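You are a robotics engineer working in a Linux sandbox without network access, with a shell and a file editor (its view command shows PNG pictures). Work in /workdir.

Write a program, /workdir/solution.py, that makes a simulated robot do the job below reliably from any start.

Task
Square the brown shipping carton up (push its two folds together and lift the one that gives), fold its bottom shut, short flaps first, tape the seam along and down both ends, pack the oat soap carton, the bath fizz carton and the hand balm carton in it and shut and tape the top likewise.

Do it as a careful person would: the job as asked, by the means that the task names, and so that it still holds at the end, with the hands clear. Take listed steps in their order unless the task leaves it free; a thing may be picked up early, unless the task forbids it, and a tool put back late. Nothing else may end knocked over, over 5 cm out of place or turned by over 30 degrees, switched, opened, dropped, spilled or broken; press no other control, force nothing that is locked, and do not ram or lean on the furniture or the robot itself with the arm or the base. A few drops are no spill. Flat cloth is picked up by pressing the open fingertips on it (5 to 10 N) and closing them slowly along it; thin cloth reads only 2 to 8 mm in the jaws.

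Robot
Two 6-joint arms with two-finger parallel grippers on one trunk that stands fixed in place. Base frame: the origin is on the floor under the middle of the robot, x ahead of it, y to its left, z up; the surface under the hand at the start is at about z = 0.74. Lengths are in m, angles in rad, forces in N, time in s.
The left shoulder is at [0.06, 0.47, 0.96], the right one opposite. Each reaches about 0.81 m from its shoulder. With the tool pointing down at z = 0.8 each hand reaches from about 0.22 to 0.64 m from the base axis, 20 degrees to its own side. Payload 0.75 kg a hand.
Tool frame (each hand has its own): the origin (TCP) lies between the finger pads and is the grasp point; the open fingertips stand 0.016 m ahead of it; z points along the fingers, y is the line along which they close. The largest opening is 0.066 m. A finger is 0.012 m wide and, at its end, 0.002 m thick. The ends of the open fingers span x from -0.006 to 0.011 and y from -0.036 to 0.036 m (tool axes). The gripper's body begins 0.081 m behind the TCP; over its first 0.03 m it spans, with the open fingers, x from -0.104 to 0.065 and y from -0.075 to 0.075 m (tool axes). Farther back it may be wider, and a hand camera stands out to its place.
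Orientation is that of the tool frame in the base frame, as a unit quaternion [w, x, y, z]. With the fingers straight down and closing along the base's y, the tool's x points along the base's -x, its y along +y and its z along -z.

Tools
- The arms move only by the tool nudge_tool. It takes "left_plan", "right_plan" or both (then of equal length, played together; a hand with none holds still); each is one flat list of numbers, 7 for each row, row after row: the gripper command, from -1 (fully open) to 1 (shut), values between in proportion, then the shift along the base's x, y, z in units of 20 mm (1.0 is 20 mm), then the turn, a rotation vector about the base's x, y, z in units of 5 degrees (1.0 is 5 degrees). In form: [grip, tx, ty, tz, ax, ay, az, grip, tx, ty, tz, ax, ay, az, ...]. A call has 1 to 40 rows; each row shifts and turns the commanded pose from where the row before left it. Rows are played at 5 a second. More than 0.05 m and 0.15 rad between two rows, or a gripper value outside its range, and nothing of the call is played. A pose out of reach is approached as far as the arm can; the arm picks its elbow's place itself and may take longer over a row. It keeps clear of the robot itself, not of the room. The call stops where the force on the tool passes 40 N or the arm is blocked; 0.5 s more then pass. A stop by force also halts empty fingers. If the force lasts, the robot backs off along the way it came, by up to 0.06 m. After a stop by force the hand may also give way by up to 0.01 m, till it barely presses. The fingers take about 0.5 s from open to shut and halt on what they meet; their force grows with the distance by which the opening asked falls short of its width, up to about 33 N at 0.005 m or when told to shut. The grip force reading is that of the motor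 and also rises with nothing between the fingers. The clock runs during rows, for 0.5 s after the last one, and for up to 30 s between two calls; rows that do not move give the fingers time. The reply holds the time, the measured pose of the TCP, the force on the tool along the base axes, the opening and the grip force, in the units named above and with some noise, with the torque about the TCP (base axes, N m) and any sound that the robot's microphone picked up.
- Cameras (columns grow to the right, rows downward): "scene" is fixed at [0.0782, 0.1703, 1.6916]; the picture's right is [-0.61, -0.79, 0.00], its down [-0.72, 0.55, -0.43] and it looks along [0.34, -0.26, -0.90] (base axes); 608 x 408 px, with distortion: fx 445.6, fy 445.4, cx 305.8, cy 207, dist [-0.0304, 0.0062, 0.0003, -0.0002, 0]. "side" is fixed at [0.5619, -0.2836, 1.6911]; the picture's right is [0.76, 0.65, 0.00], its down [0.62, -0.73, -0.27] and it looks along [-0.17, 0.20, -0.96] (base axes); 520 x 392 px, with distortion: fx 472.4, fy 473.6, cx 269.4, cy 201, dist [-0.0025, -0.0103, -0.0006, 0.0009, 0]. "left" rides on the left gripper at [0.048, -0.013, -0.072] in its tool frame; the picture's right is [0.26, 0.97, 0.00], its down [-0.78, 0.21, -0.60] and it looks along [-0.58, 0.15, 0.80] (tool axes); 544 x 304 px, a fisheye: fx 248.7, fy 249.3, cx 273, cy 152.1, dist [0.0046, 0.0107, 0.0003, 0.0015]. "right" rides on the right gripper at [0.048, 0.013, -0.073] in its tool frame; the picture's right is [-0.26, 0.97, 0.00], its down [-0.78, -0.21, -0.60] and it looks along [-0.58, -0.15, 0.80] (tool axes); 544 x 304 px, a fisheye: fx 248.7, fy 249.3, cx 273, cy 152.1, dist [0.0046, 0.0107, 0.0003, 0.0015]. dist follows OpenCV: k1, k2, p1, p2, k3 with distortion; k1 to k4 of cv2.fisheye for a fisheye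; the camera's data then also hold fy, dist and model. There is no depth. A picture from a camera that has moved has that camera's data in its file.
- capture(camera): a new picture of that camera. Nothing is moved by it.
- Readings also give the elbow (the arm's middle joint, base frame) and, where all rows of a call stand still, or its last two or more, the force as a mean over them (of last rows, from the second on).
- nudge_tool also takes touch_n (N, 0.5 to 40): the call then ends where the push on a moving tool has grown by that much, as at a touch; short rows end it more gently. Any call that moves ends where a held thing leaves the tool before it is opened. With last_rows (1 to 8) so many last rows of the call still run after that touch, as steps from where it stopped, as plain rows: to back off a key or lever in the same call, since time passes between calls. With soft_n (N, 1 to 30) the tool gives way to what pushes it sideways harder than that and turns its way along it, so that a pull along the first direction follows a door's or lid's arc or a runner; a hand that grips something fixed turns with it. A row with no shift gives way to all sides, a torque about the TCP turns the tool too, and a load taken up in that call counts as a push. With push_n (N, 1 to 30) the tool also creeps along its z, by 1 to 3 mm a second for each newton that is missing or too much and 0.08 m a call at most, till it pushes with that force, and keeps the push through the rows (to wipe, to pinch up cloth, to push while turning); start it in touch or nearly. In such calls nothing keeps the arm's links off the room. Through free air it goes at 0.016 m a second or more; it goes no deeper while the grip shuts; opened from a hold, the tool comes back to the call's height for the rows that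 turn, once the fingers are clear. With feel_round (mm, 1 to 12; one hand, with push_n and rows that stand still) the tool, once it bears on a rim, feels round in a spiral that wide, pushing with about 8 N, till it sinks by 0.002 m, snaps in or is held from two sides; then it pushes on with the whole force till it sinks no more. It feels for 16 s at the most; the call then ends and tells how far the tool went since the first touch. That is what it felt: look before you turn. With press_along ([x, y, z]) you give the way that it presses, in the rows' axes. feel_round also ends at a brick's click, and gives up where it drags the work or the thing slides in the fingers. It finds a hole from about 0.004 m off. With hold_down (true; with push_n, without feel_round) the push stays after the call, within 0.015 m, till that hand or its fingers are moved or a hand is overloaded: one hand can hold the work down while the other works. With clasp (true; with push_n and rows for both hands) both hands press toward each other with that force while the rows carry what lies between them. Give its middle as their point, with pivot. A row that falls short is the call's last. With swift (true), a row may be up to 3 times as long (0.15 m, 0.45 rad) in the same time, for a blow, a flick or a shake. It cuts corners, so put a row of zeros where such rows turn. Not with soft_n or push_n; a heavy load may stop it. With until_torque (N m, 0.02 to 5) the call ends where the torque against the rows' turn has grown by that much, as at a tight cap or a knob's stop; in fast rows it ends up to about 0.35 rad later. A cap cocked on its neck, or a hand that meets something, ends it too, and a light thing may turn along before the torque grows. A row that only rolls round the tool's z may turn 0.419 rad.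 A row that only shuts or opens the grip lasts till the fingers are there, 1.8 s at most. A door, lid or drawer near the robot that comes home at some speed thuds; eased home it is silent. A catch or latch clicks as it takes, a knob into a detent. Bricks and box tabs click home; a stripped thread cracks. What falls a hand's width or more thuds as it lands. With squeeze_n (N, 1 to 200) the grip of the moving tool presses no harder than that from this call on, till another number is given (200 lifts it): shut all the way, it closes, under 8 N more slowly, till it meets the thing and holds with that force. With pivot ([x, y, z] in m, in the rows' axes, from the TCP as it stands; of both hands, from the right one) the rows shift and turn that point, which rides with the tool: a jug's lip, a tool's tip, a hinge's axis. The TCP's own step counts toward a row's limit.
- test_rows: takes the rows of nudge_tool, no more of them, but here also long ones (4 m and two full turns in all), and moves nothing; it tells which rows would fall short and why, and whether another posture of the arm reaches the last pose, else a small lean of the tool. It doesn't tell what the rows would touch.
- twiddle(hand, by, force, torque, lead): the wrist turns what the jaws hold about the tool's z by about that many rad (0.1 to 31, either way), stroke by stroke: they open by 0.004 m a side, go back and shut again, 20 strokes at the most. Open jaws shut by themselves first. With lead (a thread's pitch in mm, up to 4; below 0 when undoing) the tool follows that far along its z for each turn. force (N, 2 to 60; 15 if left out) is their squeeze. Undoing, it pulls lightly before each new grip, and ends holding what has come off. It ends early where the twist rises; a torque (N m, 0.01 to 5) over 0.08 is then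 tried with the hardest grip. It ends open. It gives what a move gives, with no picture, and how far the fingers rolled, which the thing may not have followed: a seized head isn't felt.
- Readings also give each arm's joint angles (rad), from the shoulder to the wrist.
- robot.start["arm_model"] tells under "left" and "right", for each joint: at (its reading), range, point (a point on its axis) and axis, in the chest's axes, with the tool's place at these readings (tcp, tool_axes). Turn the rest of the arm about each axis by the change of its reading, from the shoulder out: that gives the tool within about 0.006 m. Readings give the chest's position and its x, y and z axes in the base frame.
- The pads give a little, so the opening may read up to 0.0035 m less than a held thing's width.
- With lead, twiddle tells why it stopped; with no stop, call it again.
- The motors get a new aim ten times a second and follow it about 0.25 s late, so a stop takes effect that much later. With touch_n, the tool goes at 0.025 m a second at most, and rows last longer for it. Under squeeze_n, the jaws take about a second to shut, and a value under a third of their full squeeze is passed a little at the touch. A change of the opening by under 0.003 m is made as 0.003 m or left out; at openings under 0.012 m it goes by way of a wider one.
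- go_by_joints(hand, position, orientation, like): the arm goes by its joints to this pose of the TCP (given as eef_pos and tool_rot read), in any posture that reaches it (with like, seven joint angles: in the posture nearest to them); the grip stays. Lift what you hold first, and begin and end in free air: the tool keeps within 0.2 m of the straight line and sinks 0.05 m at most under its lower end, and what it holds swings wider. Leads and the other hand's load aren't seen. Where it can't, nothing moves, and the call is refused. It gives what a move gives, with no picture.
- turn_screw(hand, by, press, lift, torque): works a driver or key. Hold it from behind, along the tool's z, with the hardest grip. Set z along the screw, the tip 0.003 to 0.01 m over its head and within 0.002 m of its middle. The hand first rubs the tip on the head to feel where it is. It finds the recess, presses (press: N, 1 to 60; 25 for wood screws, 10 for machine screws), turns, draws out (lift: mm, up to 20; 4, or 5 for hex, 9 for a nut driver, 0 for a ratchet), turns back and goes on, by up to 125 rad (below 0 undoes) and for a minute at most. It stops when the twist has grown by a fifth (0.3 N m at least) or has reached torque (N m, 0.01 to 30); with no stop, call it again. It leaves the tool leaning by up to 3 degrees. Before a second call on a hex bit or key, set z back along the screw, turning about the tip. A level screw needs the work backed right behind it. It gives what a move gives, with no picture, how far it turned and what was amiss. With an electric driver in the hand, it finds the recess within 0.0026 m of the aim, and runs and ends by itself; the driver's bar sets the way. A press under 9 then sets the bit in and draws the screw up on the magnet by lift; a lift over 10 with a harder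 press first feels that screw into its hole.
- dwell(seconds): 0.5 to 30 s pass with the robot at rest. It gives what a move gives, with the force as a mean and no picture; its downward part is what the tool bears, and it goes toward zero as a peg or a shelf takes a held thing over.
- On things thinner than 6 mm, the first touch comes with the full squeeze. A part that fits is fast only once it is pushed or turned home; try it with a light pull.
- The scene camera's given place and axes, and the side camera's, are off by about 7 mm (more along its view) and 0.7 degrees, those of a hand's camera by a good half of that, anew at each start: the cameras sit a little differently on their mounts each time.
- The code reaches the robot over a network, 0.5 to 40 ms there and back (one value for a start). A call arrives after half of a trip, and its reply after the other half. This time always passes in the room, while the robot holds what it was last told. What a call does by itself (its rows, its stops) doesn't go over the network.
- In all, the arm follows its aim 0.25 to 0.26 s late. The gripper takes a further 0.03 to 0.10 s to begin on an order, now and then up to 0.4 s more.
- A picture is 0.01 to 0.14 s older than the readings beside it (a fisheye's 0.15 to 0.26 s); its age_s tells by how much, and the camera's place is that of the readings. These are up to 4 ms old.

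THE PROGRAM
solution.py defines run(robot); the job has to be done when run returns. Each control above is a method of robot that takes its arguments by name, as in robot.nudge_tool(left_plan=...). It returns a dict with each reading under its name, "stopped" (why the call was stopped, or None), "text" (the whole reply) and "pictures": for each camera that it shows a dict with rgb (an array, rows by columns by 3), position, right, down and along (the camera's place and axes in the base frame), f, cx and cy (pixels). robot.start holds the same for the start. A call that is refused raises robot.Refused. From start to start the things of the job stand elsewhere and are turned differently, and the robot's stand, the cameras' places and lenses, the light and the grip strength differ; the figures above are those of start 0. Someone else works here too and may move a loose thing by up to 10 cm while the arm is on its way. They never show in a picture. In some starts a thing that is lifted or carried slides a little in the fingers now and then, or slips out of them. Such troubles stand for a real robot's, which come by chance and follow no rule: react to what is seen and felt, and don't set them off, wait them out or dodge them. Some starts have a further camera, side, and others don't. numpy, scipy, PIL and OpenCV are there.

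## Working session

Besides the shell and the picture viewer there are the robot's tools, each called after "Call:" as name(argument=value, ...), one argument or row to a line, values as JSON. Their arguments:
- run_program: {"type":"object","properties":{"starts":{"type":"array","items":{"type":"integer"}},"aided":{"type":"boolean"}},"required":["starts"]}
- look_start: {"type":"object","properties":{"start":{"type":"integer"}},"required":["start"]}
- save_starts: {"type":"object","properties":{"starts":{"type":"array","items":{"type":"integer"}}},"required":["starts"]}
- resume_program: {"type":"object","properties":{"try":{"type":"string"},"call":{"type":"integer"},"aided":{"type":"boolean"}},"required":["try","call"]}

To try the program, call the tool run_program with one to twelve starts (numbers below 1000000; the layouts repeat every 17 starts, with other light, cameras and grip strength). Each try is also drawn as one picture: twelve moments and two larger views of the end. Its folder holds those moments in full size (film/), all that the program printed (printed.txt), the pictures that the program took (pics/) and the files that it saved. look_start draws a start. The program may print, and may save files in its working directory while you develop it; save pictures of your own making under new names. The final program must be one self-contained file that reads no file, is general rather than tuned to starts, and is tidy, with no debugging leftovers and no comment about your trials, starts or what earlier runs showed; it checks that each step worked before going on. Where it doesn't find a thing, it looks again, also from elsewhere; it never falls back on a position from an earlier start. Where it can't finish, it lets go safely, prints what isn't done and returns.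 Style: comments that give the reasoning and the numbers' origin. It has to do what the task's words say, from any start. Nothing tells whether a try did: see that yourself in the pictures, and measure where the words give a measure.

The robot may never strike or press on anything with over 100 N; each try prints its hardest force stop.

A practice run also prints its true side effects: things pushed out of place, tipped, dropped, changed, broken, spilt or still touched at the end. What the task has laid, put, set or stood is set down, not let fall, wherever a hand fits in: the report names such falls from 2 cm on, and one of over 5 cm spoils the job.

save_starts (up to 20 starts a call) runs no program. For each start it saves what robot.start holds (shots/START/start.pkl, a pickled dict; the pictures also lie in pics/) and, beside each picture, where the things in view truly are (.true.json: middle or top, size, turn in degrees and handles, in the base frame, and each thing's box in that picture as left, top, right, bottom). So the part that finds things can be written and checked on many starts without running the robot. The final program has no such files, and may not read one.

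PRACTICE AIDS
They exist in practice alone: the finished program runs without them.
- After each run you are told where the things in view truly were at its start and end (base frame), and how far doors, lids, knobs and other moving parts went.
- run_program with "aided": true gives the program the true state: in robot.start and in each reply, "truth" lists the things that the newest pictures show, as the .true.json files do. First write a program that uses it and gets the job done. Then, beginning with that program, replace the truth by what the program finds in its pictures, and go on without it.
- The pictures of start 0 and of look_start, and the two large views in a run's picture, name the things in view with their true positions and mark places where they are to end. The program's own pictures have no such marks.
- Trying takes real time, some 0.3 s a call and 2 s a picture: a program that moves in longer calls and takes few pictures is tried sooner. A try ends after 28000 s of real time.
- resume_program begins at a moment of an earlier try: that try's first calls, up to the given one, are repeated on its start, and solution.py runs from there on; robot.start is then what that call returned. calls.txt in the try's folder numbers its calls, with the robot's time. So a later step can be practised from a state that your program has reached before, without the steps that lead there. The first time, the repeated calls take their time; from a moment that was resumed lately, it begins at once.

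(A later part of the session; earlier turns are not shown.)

View /workdir/v/s0_scene.png

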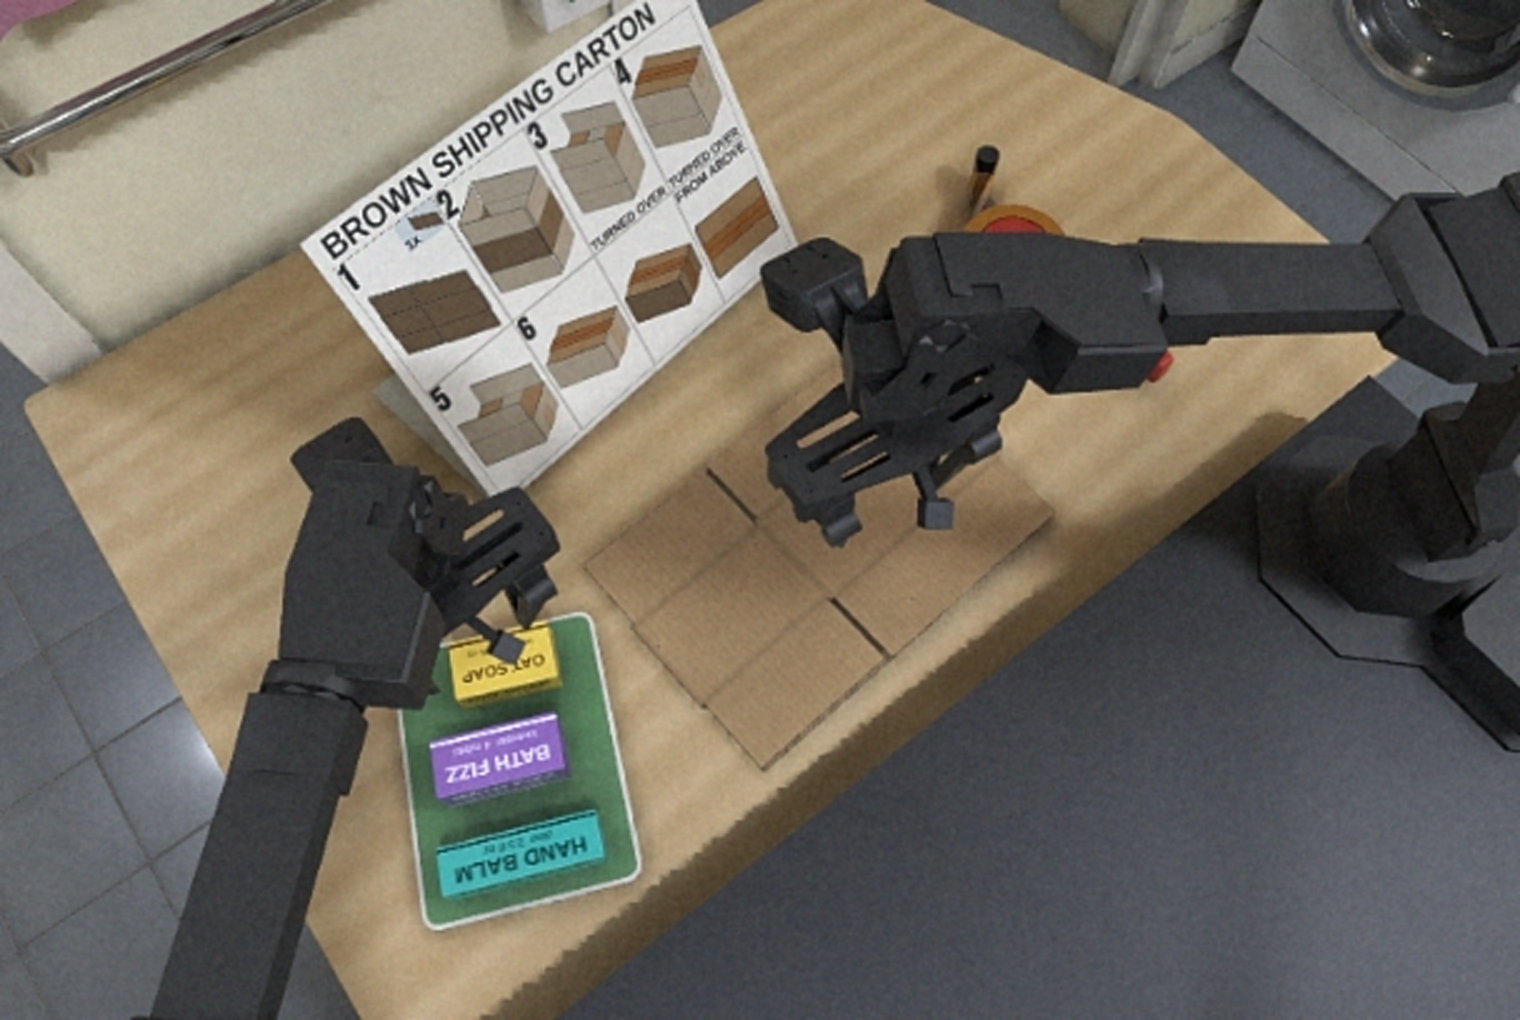

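View /workdir/v/s0_side.png

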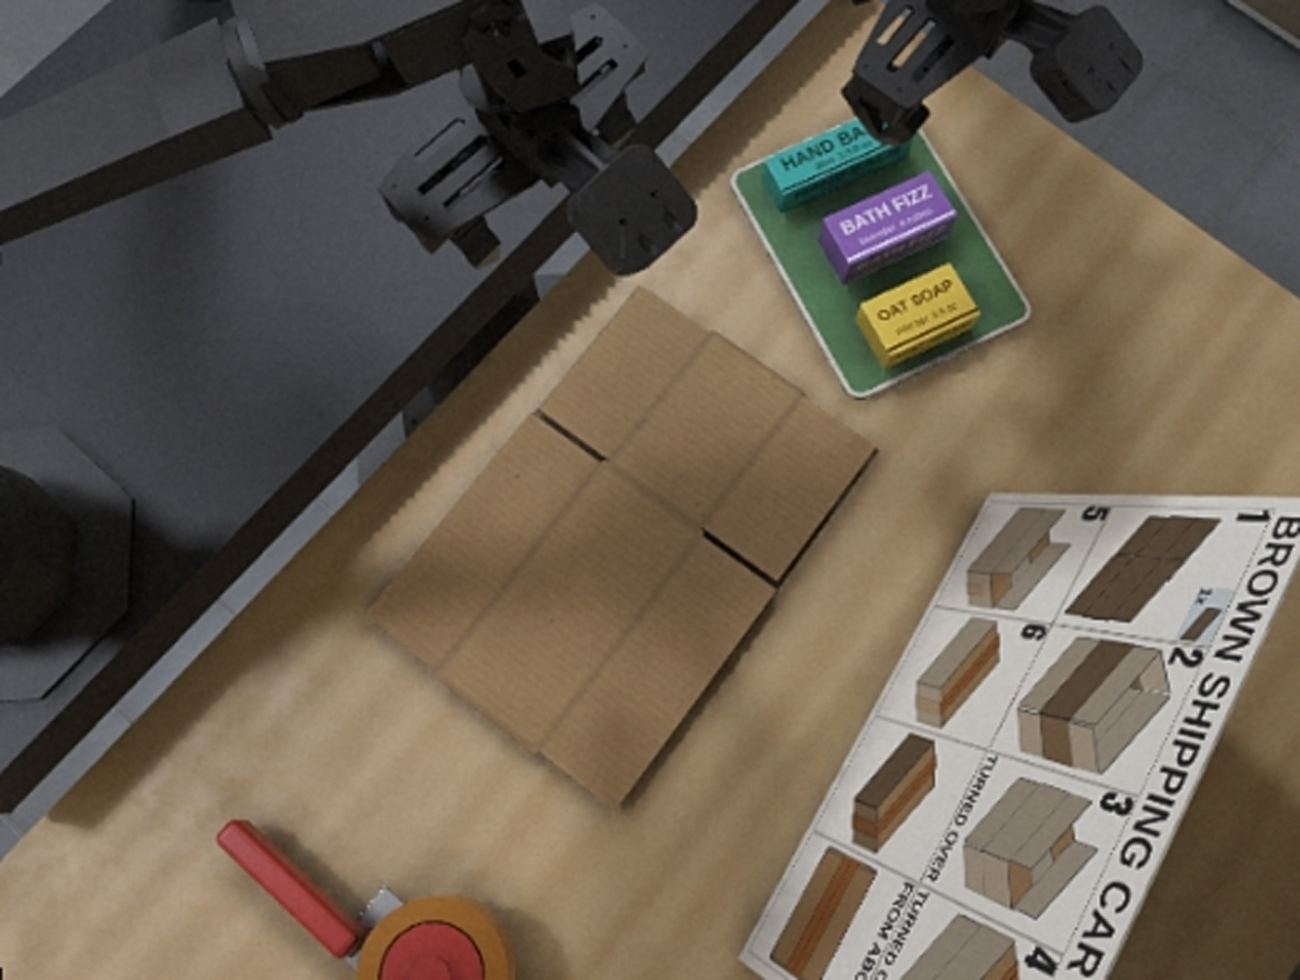

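```bash
cd /workdir; python3 -c "
import pickle,numpy as np,cv2
for cam in ['scene','side']:
  for part in range(2):
    ims=[]
    for s in range(part*9,min(17,part*9+9)):
        d=pickle.load(open(f'shots/{s}/start.pkl','rb'))
        im=d['pictures'][cam]['rgb'][...,::-1].copy()
        cv2.putText(im,str(s),(5,25),0,0.9,(0,255,255),2)
        ims.append(im)
        print(s,cam,d['pictures'][cam]['position'],d['pictures'][cam]['f'])
    while len(ims)<9: ims.append(np.zeros_like(ims[0]))
    cv2.imwrite(f'v/all_{cam}{part}.png',np.vstack([np.hstack(ims[i*3:i*3+3]) for i in range(3)]))
"
```

```text
0 scene [0.0782 0.1703 1.6916] 445.6
1 scene [ 0.1558 -1.2222  1.4013] 532.7
2 scene [ 0.1532 -0.4219  1.7502] 532.7
3 scene [ 0.3228 -0.9527  1.1191] 509.2
4 scene [ 0.1413 -1.2588  1.0856] 532.7
5 scene [-0.0119 -0.7218  1.2353] 487.5
6 scene [ 0.0442 -0.9112  1.2182] 467.9
7 scene [-0.1462  0.4844  1.0892] 532.7
8 scene [ 0.132  -0.7938  1.2043] 479.7
9 scene [ 0.5571 -0.0579  1.7413] 474.3
10 scene [ 0.574  -0.2339  1.7179] 420.3
11 scene [-0.1405  0.4437  1.1364] 532.7
12 scene [0.1284 0.9347 1.3692] 532.7
13 scene [0.2404 0.0647 1.7169] 532.7
14 scene [0.1989 0.6619 1.1574] 532.7
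15 scene [0.2703 1.1176 1.2818] 532.7
16 scene [ 0.0773 -0.3298  1.6916] 532.7
0 side [ 0.5619 -0.2836  1.6911] 472.4
1 side [0.1676 0.1387 1.7619] 539.1
2 side [ 0.624  -0.23    2.1005] 539.1
3 side [ 0.0606 -0.1725  1.7138] 539.1
4 side [0.2957 0.0665 1.7139] 395.7
5 side [ 0.5284 -0.1489  1.723 ] 479.3
6 side [ 0.011  -0.2585  1.6961] 539.1
7 side [-0.0276 -0.0685  2.0076] 539.1
8 side [ 0.2672 -0.2695  1.7588] 519.4
9 side [0.332  0.8539 1.6314] 539.1
10 side [ 0.0507 -0.1345  2.0504] 539.1
11 side [ 0.0843 -0.034   1.6597] 539.1
12 side [0.2966 0.0773 1.7132] 485.2
13 side [ 0.6378 -0.229   2.0559] 539.1
14 side [ 0.5251 -0.1575  1.7718] 495.3
15 side [-0.0774 -0.1172  2.09  ] 539.1
16 side [0.0357 0.1917 2.0193] 539.1
```

View /workdir/v/all_scene0.png

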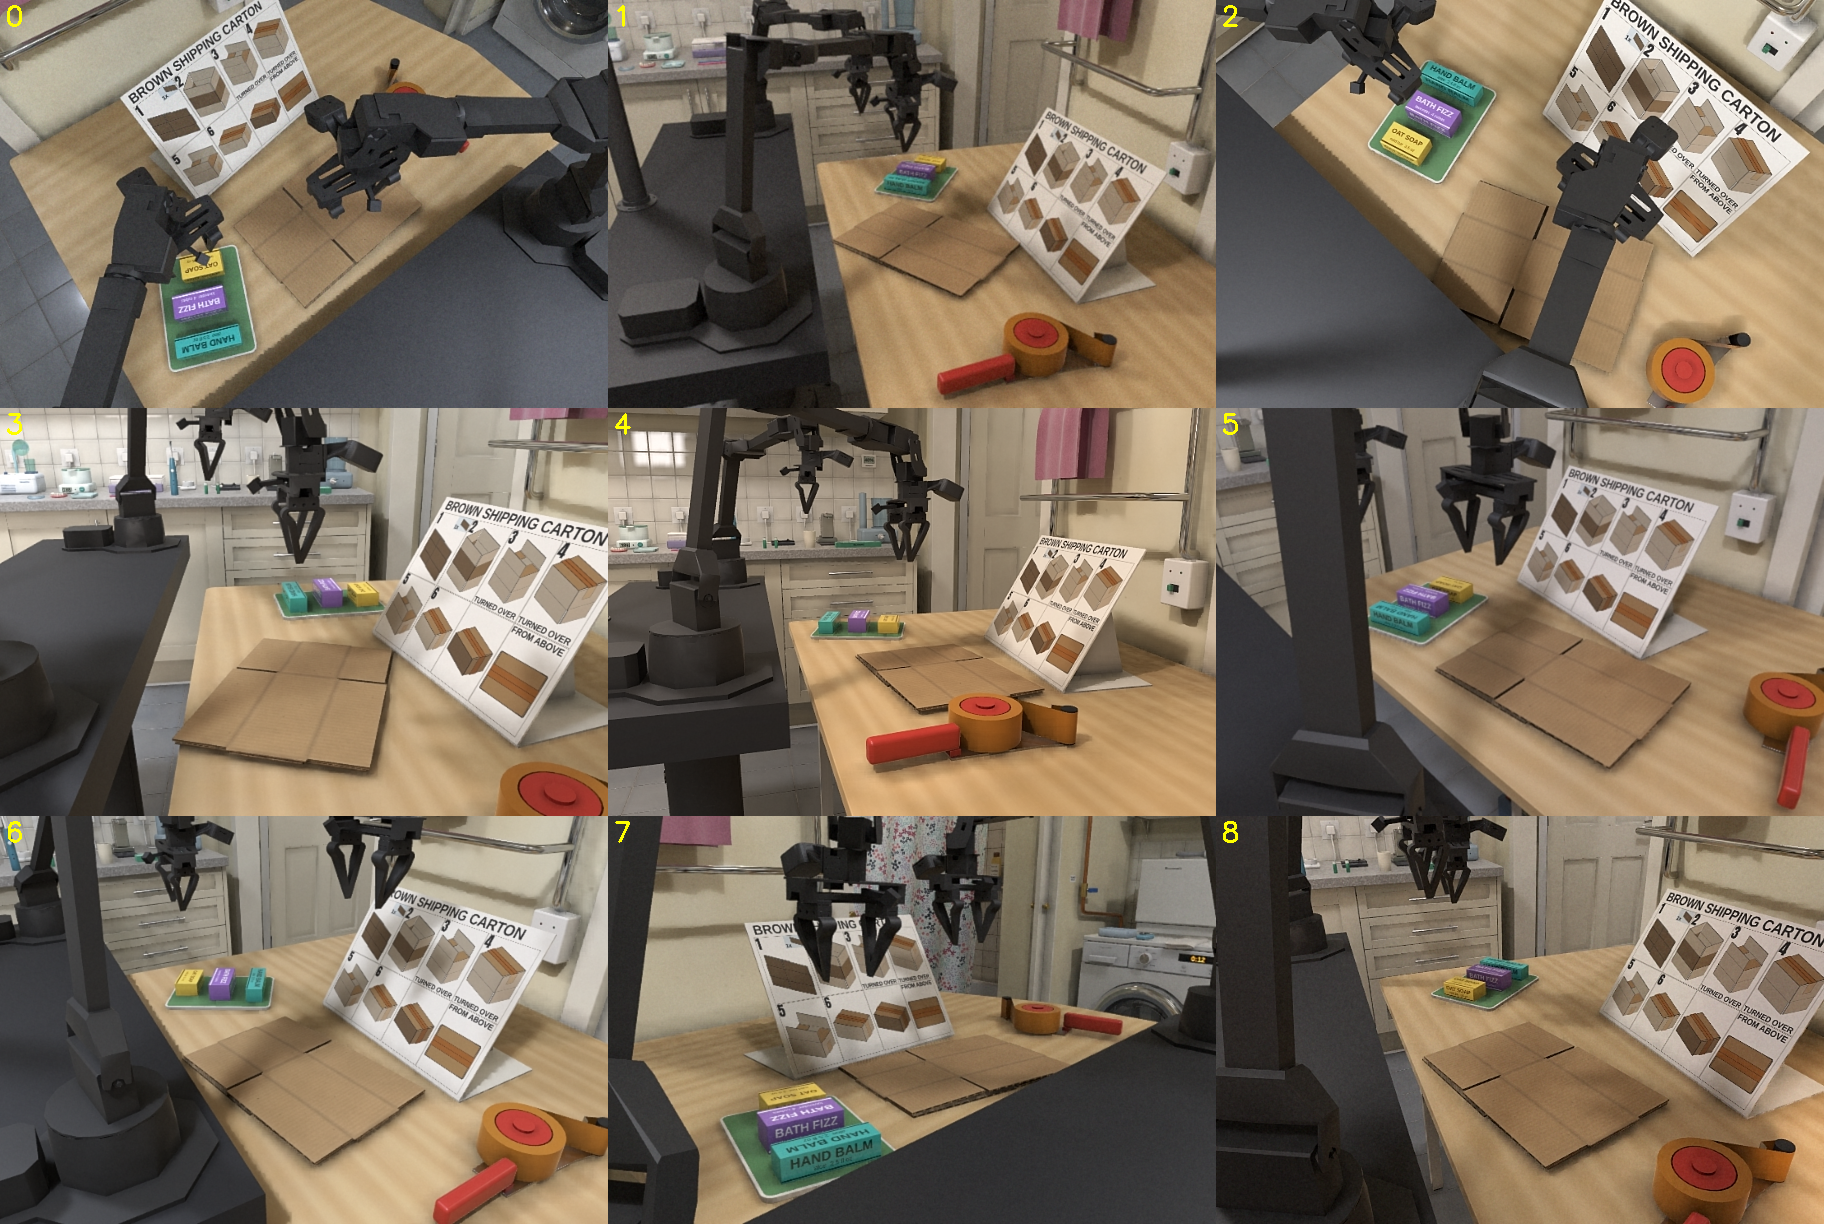

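View /workdir/v/all_scene1.png

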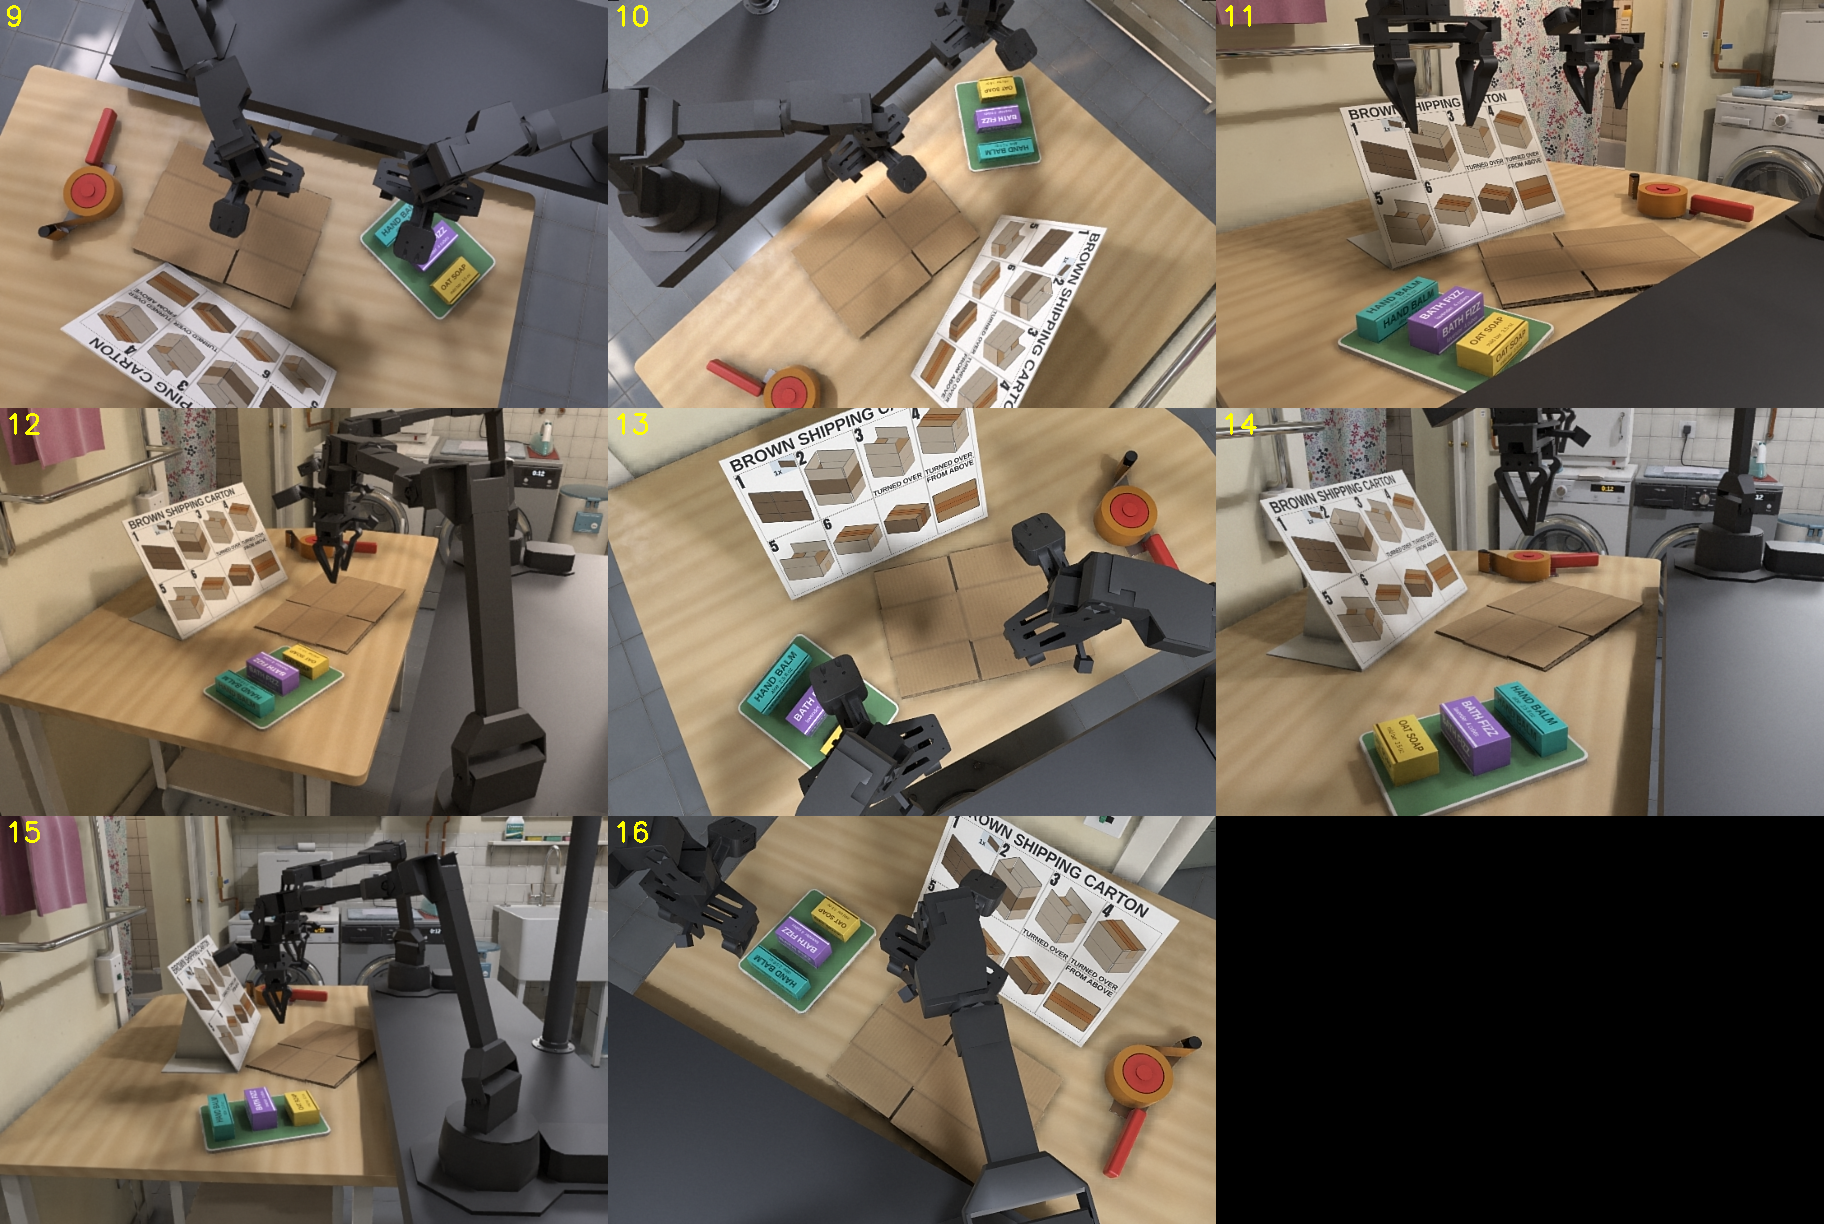

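View /workdir/v/all_side0.png

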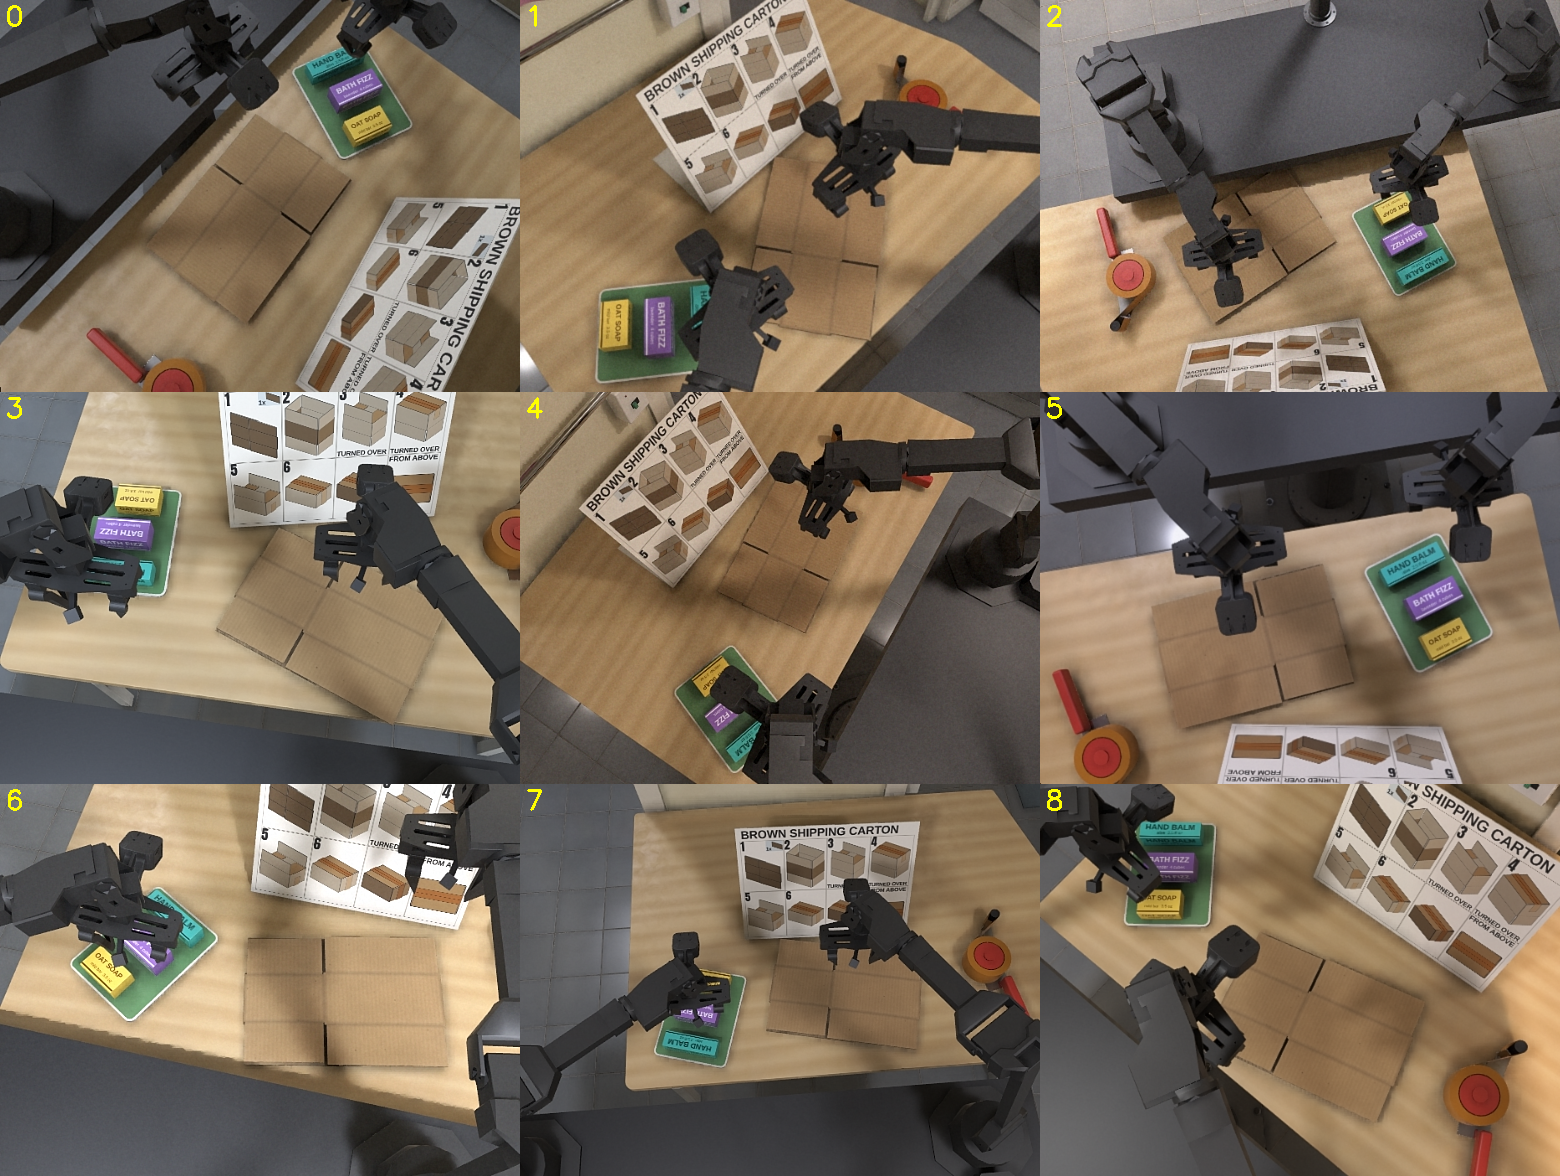

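```bash
cd /workdir; cat > solution.py <<'EOF'
import numpy as np, os, sys, time, json
from scipy.spatial.transform import Rotation as Rot
def R_of(q): return Rot.from_quat([q[1],q[2],q[3],q[0]]).as_matrix()
def run(robot):
    print(os.getcwd(), [a for a in dir(robot) if not a.startswith('_')])
    s=robot.start
    print(json.dumps(s.get('truth'))[:6000])
    def show(r):
        print(r['text']); print(list(r['pictures']), r['stopped'], [k for k in r])
    r=robot.nudge_tool(right_plan=[-1,0,-1,0,0,0,0]*20)
    show(r)
    for i in range(3):
        r=robot.nudge_tool(right_plan=[-1,0,0,0,0,0,0]*2)
        print(r['time'],r['right_eef_pos'],r['right_tool_rot'],r['right_wrist_force'])
    r=robot.nudge_tool(right_plan=[-1,0,-1,-1,0,0,0]*6)
    show(r)
    r=robot.capture(camera='right'); show(r)
    print(json.dumps(r.get('truth')))
    r=robot.test_rows(right_plan=[-1,20,0,0,0,0,0]); print(r)
    r=robot.nudge_tool(right_plan=[-1,0,0,-1,0,0,0]*4)
    r=robot.capture(camera='right')
    r=robot.nudge_tool(right_plan=[-1,.5,0,0,0,0,0]*8)
    r=robot.capture(camera='right')
    r=robot.nudge_tool(right_plan=[-1,0.2,0,0,0,0,0]*8)
    r=robot.capture(camera='right')
    print(json.dumps(r.get('truth')))
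    r=robot.dwell(seconds=1); show(r)
EOF
```

```text
(no output)
```

Call:
run_program(
  starts=[0],
  aided=true,
)

```text
start 0: the program ran to its end; ended at 16 s after 14 calls; force stops 0; side effects: none; picture: runs/002_start0/film.png
truly, at the start (base frame, m): brown shipping carton middle [0.375, -0.056, 0.742], turned -86.0 degrees; oat soap carton middle [0.446, 0.166, 0.764], turned 67.0 degrees; brown shipping carton inside top [0.331, -0.059, 0.818], turned -86.0 degrees; bath fizz carton middle [0.377, 0.212, 0.768], turned 67.0 degrees; hand balm carton middle [0.301, 0.239, 0.765], turned 67.0 degrees; green work board middle [0.377, 0.207, 0.744], turned 67.0 degrees; brown shipping carton left wall middle [0.373, -0.021, 0.748], turned to 2.0 degrees (shut 90.0, open 0.0); brown shipping carton left bottom flap middle [0.288, -0.027, 0.748], turned to 0.0 degrees (shut 90.0, open 0.0); brown shipping carton left top flap middle [0.458, -0.015, 0.748], turned to 0.0 degrees (shut 90.0, open 0.0); brown shipping carton front bottom flap middle [0.287, -0.062, 0.742], turned to 0.0 degrees (shut 90.0, open 0.0); brown shipping carton back bottom flap middle [0.297, -0.212, 0.751], turned to 0.0 degrees (shut 90.0, open 0.0); brown shipping carton front top flap middle [0.464, -0.05, 0.742], turned to 0.0 degrees (shut 90.0, open 0.0); brown shipping carton back wall middle [0.386, -0.206, 0.751], turned to 178.0 degrees (shut 90.0, open 0.0); brown shipping carton back top flap middle [0.475, -0.199, 0.751], turned to 0.0 degrees (shut 90.0, open 0.0)
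truly, at the end (base frame, m): brown shipping carton middle [0.375, -0.056, 0.742], turned -86.0 degrees; oat soap carton middle [0.446, 0.166, 0.764], turned 67.0 degrees; brown shipping carton inside top [0.331, -0.059, 0.818], turned -86.0 degrees; bath fizz carton middle [0.377, 0.212, 0.768], turned 67.0 degrees; hand balm carton middle [0.301, 0.239, 0.765], turned 67.0 degrees; red tape gun middle [0.462, -0.483, 0.769], turned 1.0 degrees; green work board middle [0.377, 0.207, 0.744], turned 67.0 degrees; brown shipping carton left wall middle [0.373, -0.021, 0.748], turned to 2.0 degrees (shut 90.0, open 0.0); brown shipping carton left top flap middle [0.458, -0.015, 0.748], turned to 0.0 degrees (shut 90.0, open 0.0); brown shipping carton left bottom flap middle [0.288, -0.027, 0.748], turned to 0.0 degrees (shut 90.0, open 0.0); brown shipping carton front top flap middle [0.464, -0.05, 0.742], turned to 0.0 degrees (shut 90.0, open 0.0); brown shipping carton front bottom flap middle [0.287, -0.062, 0.742], turned to 0.0 degrees (shut 90.0, open 0.0); brown shipping carton right wall middle [0.388, -0.241, 0.744], turned to 2.0 degrees (shut 90.0, open 0.0); brown shipping carton right top flap middle [0.473, -0.235, 0.744], turned to -0.0 degrees (shut 90.0, open 0.0); brown shipping carton back wall middle [0.386, -0.206, 0.751], turned to 178.0 degrees (shut 90.0, open 0.0); brown shipping carton back bottom flap middle [0.297, -0.212, 0.751], turned to 0.0 degrees (shut 90.0, open 0.0)
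truly, parts that move: brown shipping carton left wall turns from 90 (shut) to 0 (open) degrees: 2 at the start, 2 to 2 on the way, 2 at the end; brown shipping carton left bottom flap turns from 90 (shut) to 0 (open) degrees: 0 at the start, 0 to 0 on the way, 0 at the end; brown shipping carton left top flap turns from 90 (shut) to 0 (open) degrees: 0 at the start, 0 to 0 on the way, 0 at the end; brown shipping carton front bottom flap turns from 90 (shut) to 0 (open) degrees: 0 at the start, 0 to 0 on the way, 0 at the end; brown shipping carton back bottom flap turns from 90 (shut) to 0 (open) degrees: 0 at the start, 0 to 0 on the way, 0 at the end; brown shipping carton front top flap turns from 90 (shut) to 0 (open) degrees: 0 at the start, 0 to 0 on the way, 0 at the end; brown shipping carton back wall turns from 90 (shut) to 0 (open) degrees: 178 at the start, 178 to 178 on the way, 178 at the end; brown shipping carton back top flap turns from 90 (shut) to 0 (open) degrees: 0 at the start, 0 to 0 on the way, 0 at the end
": [0.464, -0.05, 0.742], "handles": [[0.494, -0.048, 0.742]], "moves": "turns", "axis": [0.07, -1.0, 0.0], "pivot": [0.426, -0.053, 0.742], "now": 0.0, "shut_open": [90.0, 0.0]}, {"name": "brown shipping carton front bottom flap", "centre": [0.287, -0.062, 0.742], "handles": [[0.255, -0.029, 0.742]], "moves": "turns", "axis": [-0.07, 1.0, 0.0], "pivot": [0.325, -0.06, 0.742], "now": 0.0, "shut_open": [90.0, 0.0]}, {"name": "brown shipping carton right wall", "centre": [0.388, -0.241, 0.744], "moves": "turns", "axis": [-1.0, -0.07, 0.0], "pivot": [0.383, -0.166, 0.743], "now": 2.0, "shut_open": [90.0, 0.0]}, {"name": "brown shipping carton right top flap", "centre": [0.473, -0.235, 0.744], "handles": [[0.503, -0.233, 0.744]], "moves": "turns",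 "axis": [0.07, -1.0, 0.03], "pivot": [0.435, -0.237, 0.744], "now": -0.0, "shut_open": [90.0, 0.0]}, {"name": "brown shipping carton back wall", "centre": [0.386, -0.206, 0.751], "moves": "turns", "axis": [-1.0, -0.07, 0.0], "pivot": [0.394, -0.315, 0.749], "now": 178.0, "shut_open": [90.0, 0.0]}, {"name": "brown shipping carton back bottom flap", "centre": [0.297, -0.212, 0.751], "handles": [[0.27, -0.25, 0.751]], "moves": "turns", "axis": [0.07, -1.0, 0.0], "pivot": [0.335, -0.209, 0.751], "now": 0.0, "shut_open": [90.0, 0.0]}]
time: 16.2
left_eef_pos: [0.3779, 0.1763, 1.0004]
left_tool_rot: [-0.006, 0.002, 1.0, 0.008]
left_wrist_force: [0.4, -0.3, -0.1]
left_mean force: [-0.28, -0.04, -0.04]
left_ft_torque: [-0.01, 0.0, 0.01]
left_width: 0.066
left_grasp_force: 0.0
left_joint angles: [0.747, 0.274, 0.0, 1.405, -0.002, 1.482, 0.744]
left_elbow: [0.162, 0.3761, 1.233]
right_eef_pos: [0.3855, -0.5963, 0.8724]
right_tool_rot: [-0.004, -0.002, 1.0, 0.003]
right_wrist_force: [-2.0, 0.5, -0.1]
right_mean force: [-2.41, 0.65, -0.08]
right_ft_torque: [-0.03, -0.05, 0.04]
right_width: 0.066
right_grasp_force: 0.0
right_joint angles: [-0.372, 0.161, 0.0, 2.03, 0.003, 0.962, -0.379]
right_elbow: [0.16, -0.5089, 1.2471]
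chest position: [0.0, -0.0, 0.9599]
chest axes: [[1.0, 0.0, 0.0], [0.0, 1.0, 0.0], [0.0, 0.0, 1.0]]
[] None ['stopped', 'text', 'time', 'left_eef_pos', 'left_tool_rot', 'left_wrist_force', 'left_mean force', 'left_ft_torque', 'left_width', 'left_grasp_force', 'left_joint angles', 'left_elbow', 'right_eef_pos', 'right_tool_rot', 'right_wrist_force', 'right_mean force', 'right_ft_torque', 'right_width', 'right_grasp_force', 'right_joint angles', 'right_elbow', 'chest position', 'chest axes', 'truth', 'pictures']
```

```bash
cd /workdir; ls -R runs/002_start0 | head -60; cat runs/002_start0/calls.txt | cut -c1-200; cut -c1-400 runs/002_start0/printed.txt | grep -v '^left_\|^chest' | head -90
```

```text
runs/002_start0:
calls.txt
film
film.png
pics
printed.txt
solution.py

runs/002_start0/film:
00_0s.png
01_0s.png
02_5s.png
03_5s.png
04_5s.png
05_5s.png
06_13s.png
07_13s.png
08_13s.png
09_13s.png
10_16s.png
11_16s.png

runs/002_start0/pics:
000_left.json
000_left.png
000_right.json
000_right.png
000_scene.json
000_scene.png
000_side.json
000_side.png
007_right.json
007_right.png
010_right.json
010_right.png
013_right.json
013_right.png
015_right.json
015_right.png
1 4.5 s nudge_tool
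2 5.5 s nudge_tool
3 6.4 s nudge_tool
4 7.3 s nudge_tool
5 9.0 s nudge_tool
6 9.0 s capture
7 9.1 s test_rows
8 10.4 s nudge_tool
9 10.4 s capture
10 12.5 s nudge_tool
11 12.6 s capture
12 14.7 s nudge_tool
13 14.7 s capture
14 16.2 s dwell
/workdir/runs/002_start0 ['Refused', 'start']
[{"name": "brown shipping carton", "centre": [0.375, -0.056, 0.742], "size": [0.22, 0.101, 0.004], "yaw": -86.0, "tilt": 0, "foot_top_z": [0.74, 0.743]}, {"name": "oat soap carton", "centre": [0.446, 0.166, 0.764], "size": [0.086, 0.052, 0.032], "yaw": 67.0, "tilt": 0, "foot_top_z": [0.748, 0.78]}, {"name": "brown shipping carton inside", "top": [0.331, -0.059, 0.818], "size": [0.208, 0.138], "yaw
time: 4.5
right_eef_pos: [0.2803, -0.4754, 1.0751]
right_tool_rot: [-0.003, -0.002, 1.0, 0.001]
right_wrist_force: [2.1, -0.7, 1.5]
right_ft_torque: [0.03, -0.05, 0.0]
right_width: 0.066
right_grasp_force: 0.0
right_joint angles: [-0.026, -0.454, 0.0, 1.962, 0.002, 1.641, -0.03]
right_elbow: [-0.0181, -0.468, 1.256]
right joints allow a turn about the tool's z of: [2.967, -2.967]
[] None ['stopped', 'text', 'time', 'left_eef_pos', 'left_tool_rot', 'left_wrist_force', 'left_ft_torque', 'left_width', 'left_grasp_force', 'left_joint angles', 'left_elbow', 'right_eef_pos', 'right_tool_rot', 'right_wrist_force', 'right_ft_torque', 'right_width', 'right_grasp_force', 'right_joint angles', 'right_elbow', "right joints allow a turn about the tool's z of", 'chest position', 'chest 
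5.5 [0.2802, -0.4759, 1.075] [-0.003, -0.002, 1.0, 0.001] [1.9, 0.2, 0.5]
6.4 [0.2801, -0.4759, 1.0746] [-0.003, -0.001, 1.0, 0.001] [1.9, 0.6, -0.2]
7.3 [0.2799, -0.4759, 1.0745] [-0.003, -0.001, 1.0, 0.001] [2.9, -0.1, 0.6]
time: 9.0
right_eef_pos: [0.2769, -0.5971, 0.9589]
right_tool_rot: [0.002, -0.001, 1.0, 0.002]
right_wrist_force: [-0.2, -0.5, 1.1]
right_ft_torque: [0.07, 0.0, 0.0]
right_width: 0.066
right_grasp_force: 0.1
right_joint angles: [-0.532, -0.291, 0.0, 2.224, 0.005, 1.211, -0.538]
right_elbow: [0.035, -0.4548, 1.264]
right joints allow a turn about the tool's z of: [3.491, -2.443]
[] None ['stopped', 'text', 'time', 'left_eef_pos', 'left_tool_rot', 'left_wrist_force', 'left_ft_torque', 'left_width', 'left_grasp_force', 'left_joint angles', 'left_elbow', 'right_eef_pos', 'right_tool_rot', 'right_wrist_force', 'right_ft_torque', 'right_width', 'right_grasp_force', 'right_joint angles', 'right_elbow', "right joints allow a turn about the tool's z of", 'chest position', 'chest 
taken
['right'] None ['stopped', 'text', 'taken', 'truth', 'pictures']
[{"name": "brown shipping carton", "centre": [0.375, -0.056, 0.742], "size": [0.22, 0.101, 0.004], "yaw": -86.0, "tilt": 0, "foot_top_z": [0.74, 0.743]}, {"name": "oat soap carton", "centre": [0.446, 0.166, 0.764], "size": [0.086, 0.052, 0.032], "yaw": 67.0, "tilt": 0, "foot_top_z": [0.748, 0.78]}, {"name": "brown shipping carton inside", "top": [0.331, -0.059, 0.818], "size": [0.208, 0.138], "yaw
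{'stopped': None, 'text': 'right hand would fall short: row 1 (row 1: the arm is stretched; short by 0.06 m and 0.0 rad; no clear posture reaches the last pose from here; it does with the tool turned by [0.0, -0.524, 0.0] rad about the base axes)', 'right hand would fall short': 'row 1 (row 1: the arm is stretched; short by 0.06 m and 0.0 rad; no clear posture reaches the last pose from here; it d
[{"name": "brown shipping carton", "centre": [0.375, -0.056, 0.742], "size": [0.22, 0.101, 0.004], "yaw": -86.0, "tilt": 0, "foot_top_z": [0.74, 0.743]}, {"name": "oat soap carton", "centre": [0.446, 0.166, 0.764], "size": [0.086, 0.052, 0.032], "yaw": 67.0, "tilt": 0, "foot_top_z": [0.748, 0.78]}, {"name": "brown shipping carton inside", "top": [0.331, -0.059, 0.818], "size": [0.208, 0.138], "yaw
time: 16.2
right_eef_pos: [0.3855, -0.5963, 0.8724]
right_tool_rot: [-0.004, -0.002, 1.0, 0.003]
right_wrist_force: [-2.0, 0.5, -0.1]
right_mean force: [-2.41, 0.65, -0.08]
right_ft_torque: [-0.03, -0.05, 0.04]
right_width: 0.066
right_grasp_force: 0.0
right_joint angles: [-0.372, 0.161, 0.0, 2.03, 0.003, 0.962, -0.379]
right_elbow: [0.16, -0.5089, 1.2471]
[] None ['stopped', 'text', 'time', 'left_eef_pos', 'left_tool_rot', 'left_wrist_force', 'left_mean force', 'left_ft_torque', 'left_width', 'left_grasp_force', 'left_joint angles', 'left_elbow', 'right_eef_pos', 'right_tool_rot', 'right_wrist_force', 'right_mean force', 'right_ft_torque', 'right_width', 'right_grasp_force', 'right_joint angles', 'right_elbow', 'chest position', 'chest axes', 'trut
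```

View /workdir/runs/002_start0/film.png

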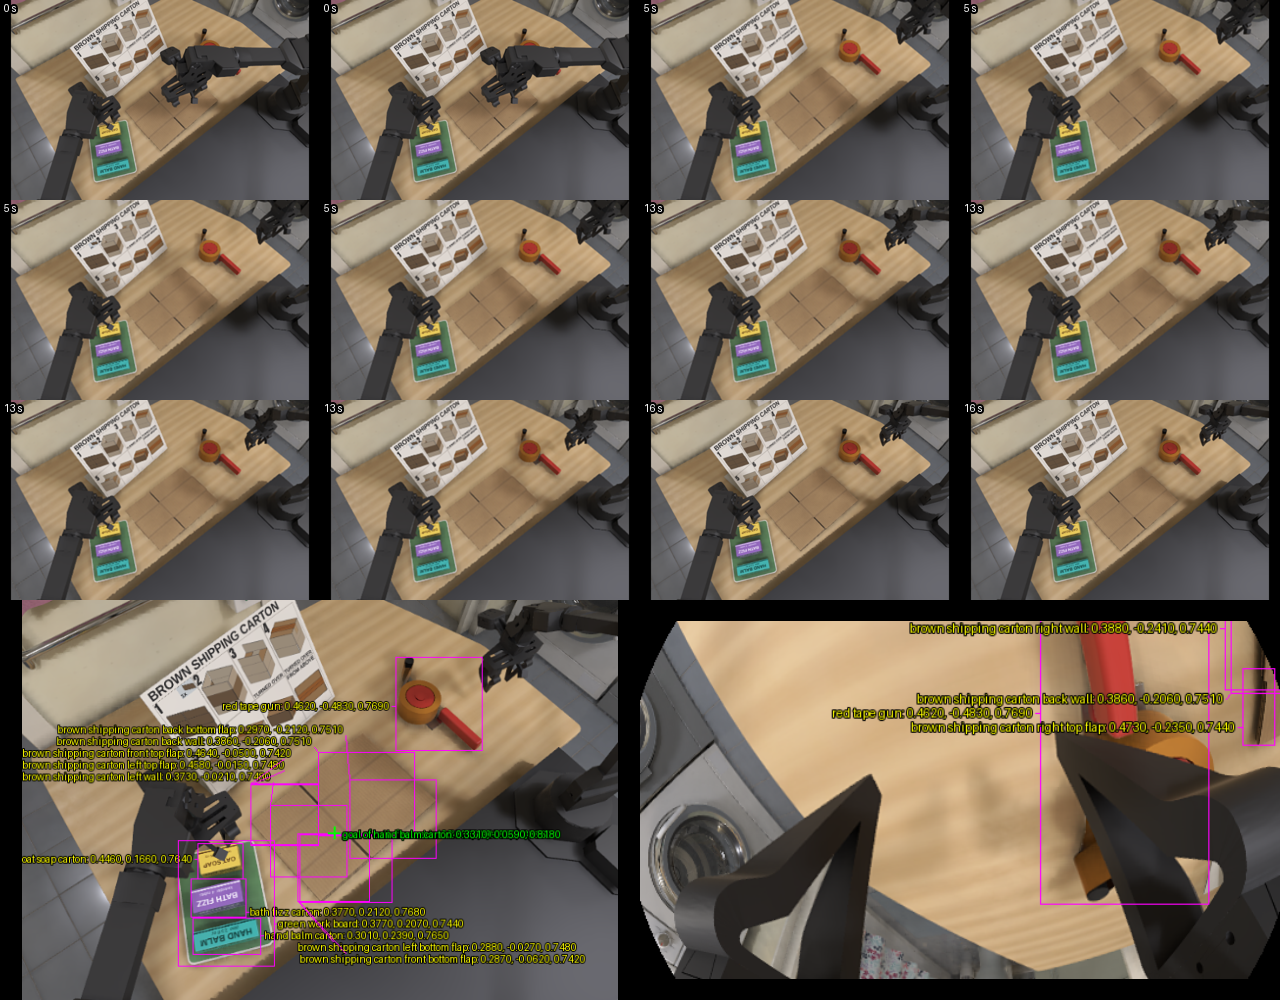

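```bash
cd /workdir; cat > t0.py <<'EOF'
import pickle,numpy as np
from scipy.spatial.transform import Rotation as Rot
np.set_printoptions(precision=4,suppress=True,linewidth=150)
for s in [0,5]:
  d=pickle.load(open(f'shots/{s}/start.pkl','rb'))
  for side in ['left','right']:
    m=d['arm_model'][side]
    P=np.array(m['point']);A=np.array(m['axis']);q=np.array(m['at']);t=np.array(m['tcp']);T=np.array(m['tool_axes']).T
    for i in range(7):
        if not A[i].any(): continue
        R=Rot.from_rotvec(-q[i]*A[i]/np.linalg.norm(A[i])).as_matrix()
        P[i+1:]=(P[i+1:]-P[i])@R.T+P[i];A[i+1:]=A[i+1:]@R.T;t=R@(t-P[i])+P[i];T=R@T
    print(s,side);print(np.hstack([P,A]));print(t);print(T)
EOF
python3 t0.py; python3 - <<'EOF'
import json
for n in ['007','010']:
    print(open(f'/workdir/runs/002_start0/pics/{n}_right.json').read())
EOF
```

```text
0 left
[[ 0.06    0.47   -0.048   0.      0.     -1.    ]
 [ 0.06    0.47    0.      0.      1.      0.    ]
 [ 0.06    0.47    0.      0.      0.      0.    ]
 [ 0.1195  0.47    0.3     0.      1.      0.    ]
 [ 0.1195  0.47    0.5001 -0.      0.     -1.0001]
 [ 0.1195  0.47    0.6001  0.      1.      0.    ]
 [ 0.1196  0.47    0.7048 -0.0001  0.0001 -1.    ]]
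[0.1196 0.47   0.7998]
[[ 1.      0.0007 -0.0007]
 [-0.0007  1.     -0.0001]
 [ 0.0007  0.      1.    ]]
0 right
[[ 0.06   -0.47   -0.0481  0.      0.      1.    ]
 [ 0.06   -0.47    0.     -0.      1.      0.    ]
 [ 0.06   -0.47    0.      0.      0.      0.    ]
 [ 0.1196 -0.47    0.3    -0.      1.     -0.    ]
 [ 0.1196 -0.47    0.5     0.0001 -0.      1.    ]
 [ 0.1196 -0.47    0.6    -0.0001  1.     -0.    ]
 [ 0.1195 -0.47    0.7048  0.0001  0.      1.    ]]
[ 0.1195 -0.4699  0.7998]
[[ 1.     -0.0009 -0.0007]
 [ 0.0008  1.      0.    ]
 [ 0.0008 -0.0001  1.    ]]
5 left
[[ 0.06    0.47   -0.048   0.      0.     -1.    ]
 [ 0.06    0.47    0.      0.0001  1.      0.    ]
 [ 0.06    0.47    0.      0.      0.      0.    ]
 [ 0.1195  0.47    0.3     0.0001  1.      0.    ]
 [ 0.1196  0.47    0.5    -0.0001 -0.0001 -1.0001]
 [ 0.1196  0.4701  0.6     0.0001  1.     -0.    ]
 [ 0.1196  0.47    0.7047 -0.     -0.     -1.    ]]
[0.1196 0.4701 0.7998]
[[ 1.      0.001  -0.0008]
 [-0.0009  1.      0.    ]
 [ 0.0007 -0.0001  1.    ]]
5 right
[[ 0.06   -0.47   -0.0481  0.      0.      1.    ]
 [ 0.06   -0.47    0.     -0.0001  1.      0.    ]
 [ 0.06   -0.47    0.      0.      0.      0.    ]
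 [ 0.1196 -0.47    0.3    -0.0001  1.     -0.    ]
 [ 0.1196 -0.47    0.5    -0.     -0.0001  1.    ]
 [ 0.1196 -0.47    0.6    -0.0001  1.     -0.    ]
 [ 0.1195 -0.47    0.7048 -0.      0.      1.    ]]
[ 0.1195 -0.4701  0.7998]
[[ 1.     -0.001  -0.0008]
 [ 0.001   1.      0.    ]
 [ 0.0008 -0.      1.    ]]
{"position": [0.2291, -0.5842, 1.0312], "right": [0.2541, 0.9671, 0.0036], "down": [0.7734, -0.2055, 0.5997], "along": [0.5807, -0.1495, -0.8002], "f": 248.7, "cx": 273.0, "cy": 152.1, "fy": 249.3, "dist": [0.0046, 0.0107, 0.0003, 0.0015], "model": "fisheye", "age_s": 0.202}
{"position": [0.2307, -0.5849, 0.9501], "right": [0.2541, 0.9672, 0.0033], "down": [0.7733, -0.2051, 0.6], "along": [0.5809, -0.15, -0.8], "f": 248.7, "cx": 273.0, "cy": 152.1, "fy": 249.3, "dist": [0.0046, 0.0107, 0.0003, 0.0015], "model": "fisheye", "age_s": 0.202}
```

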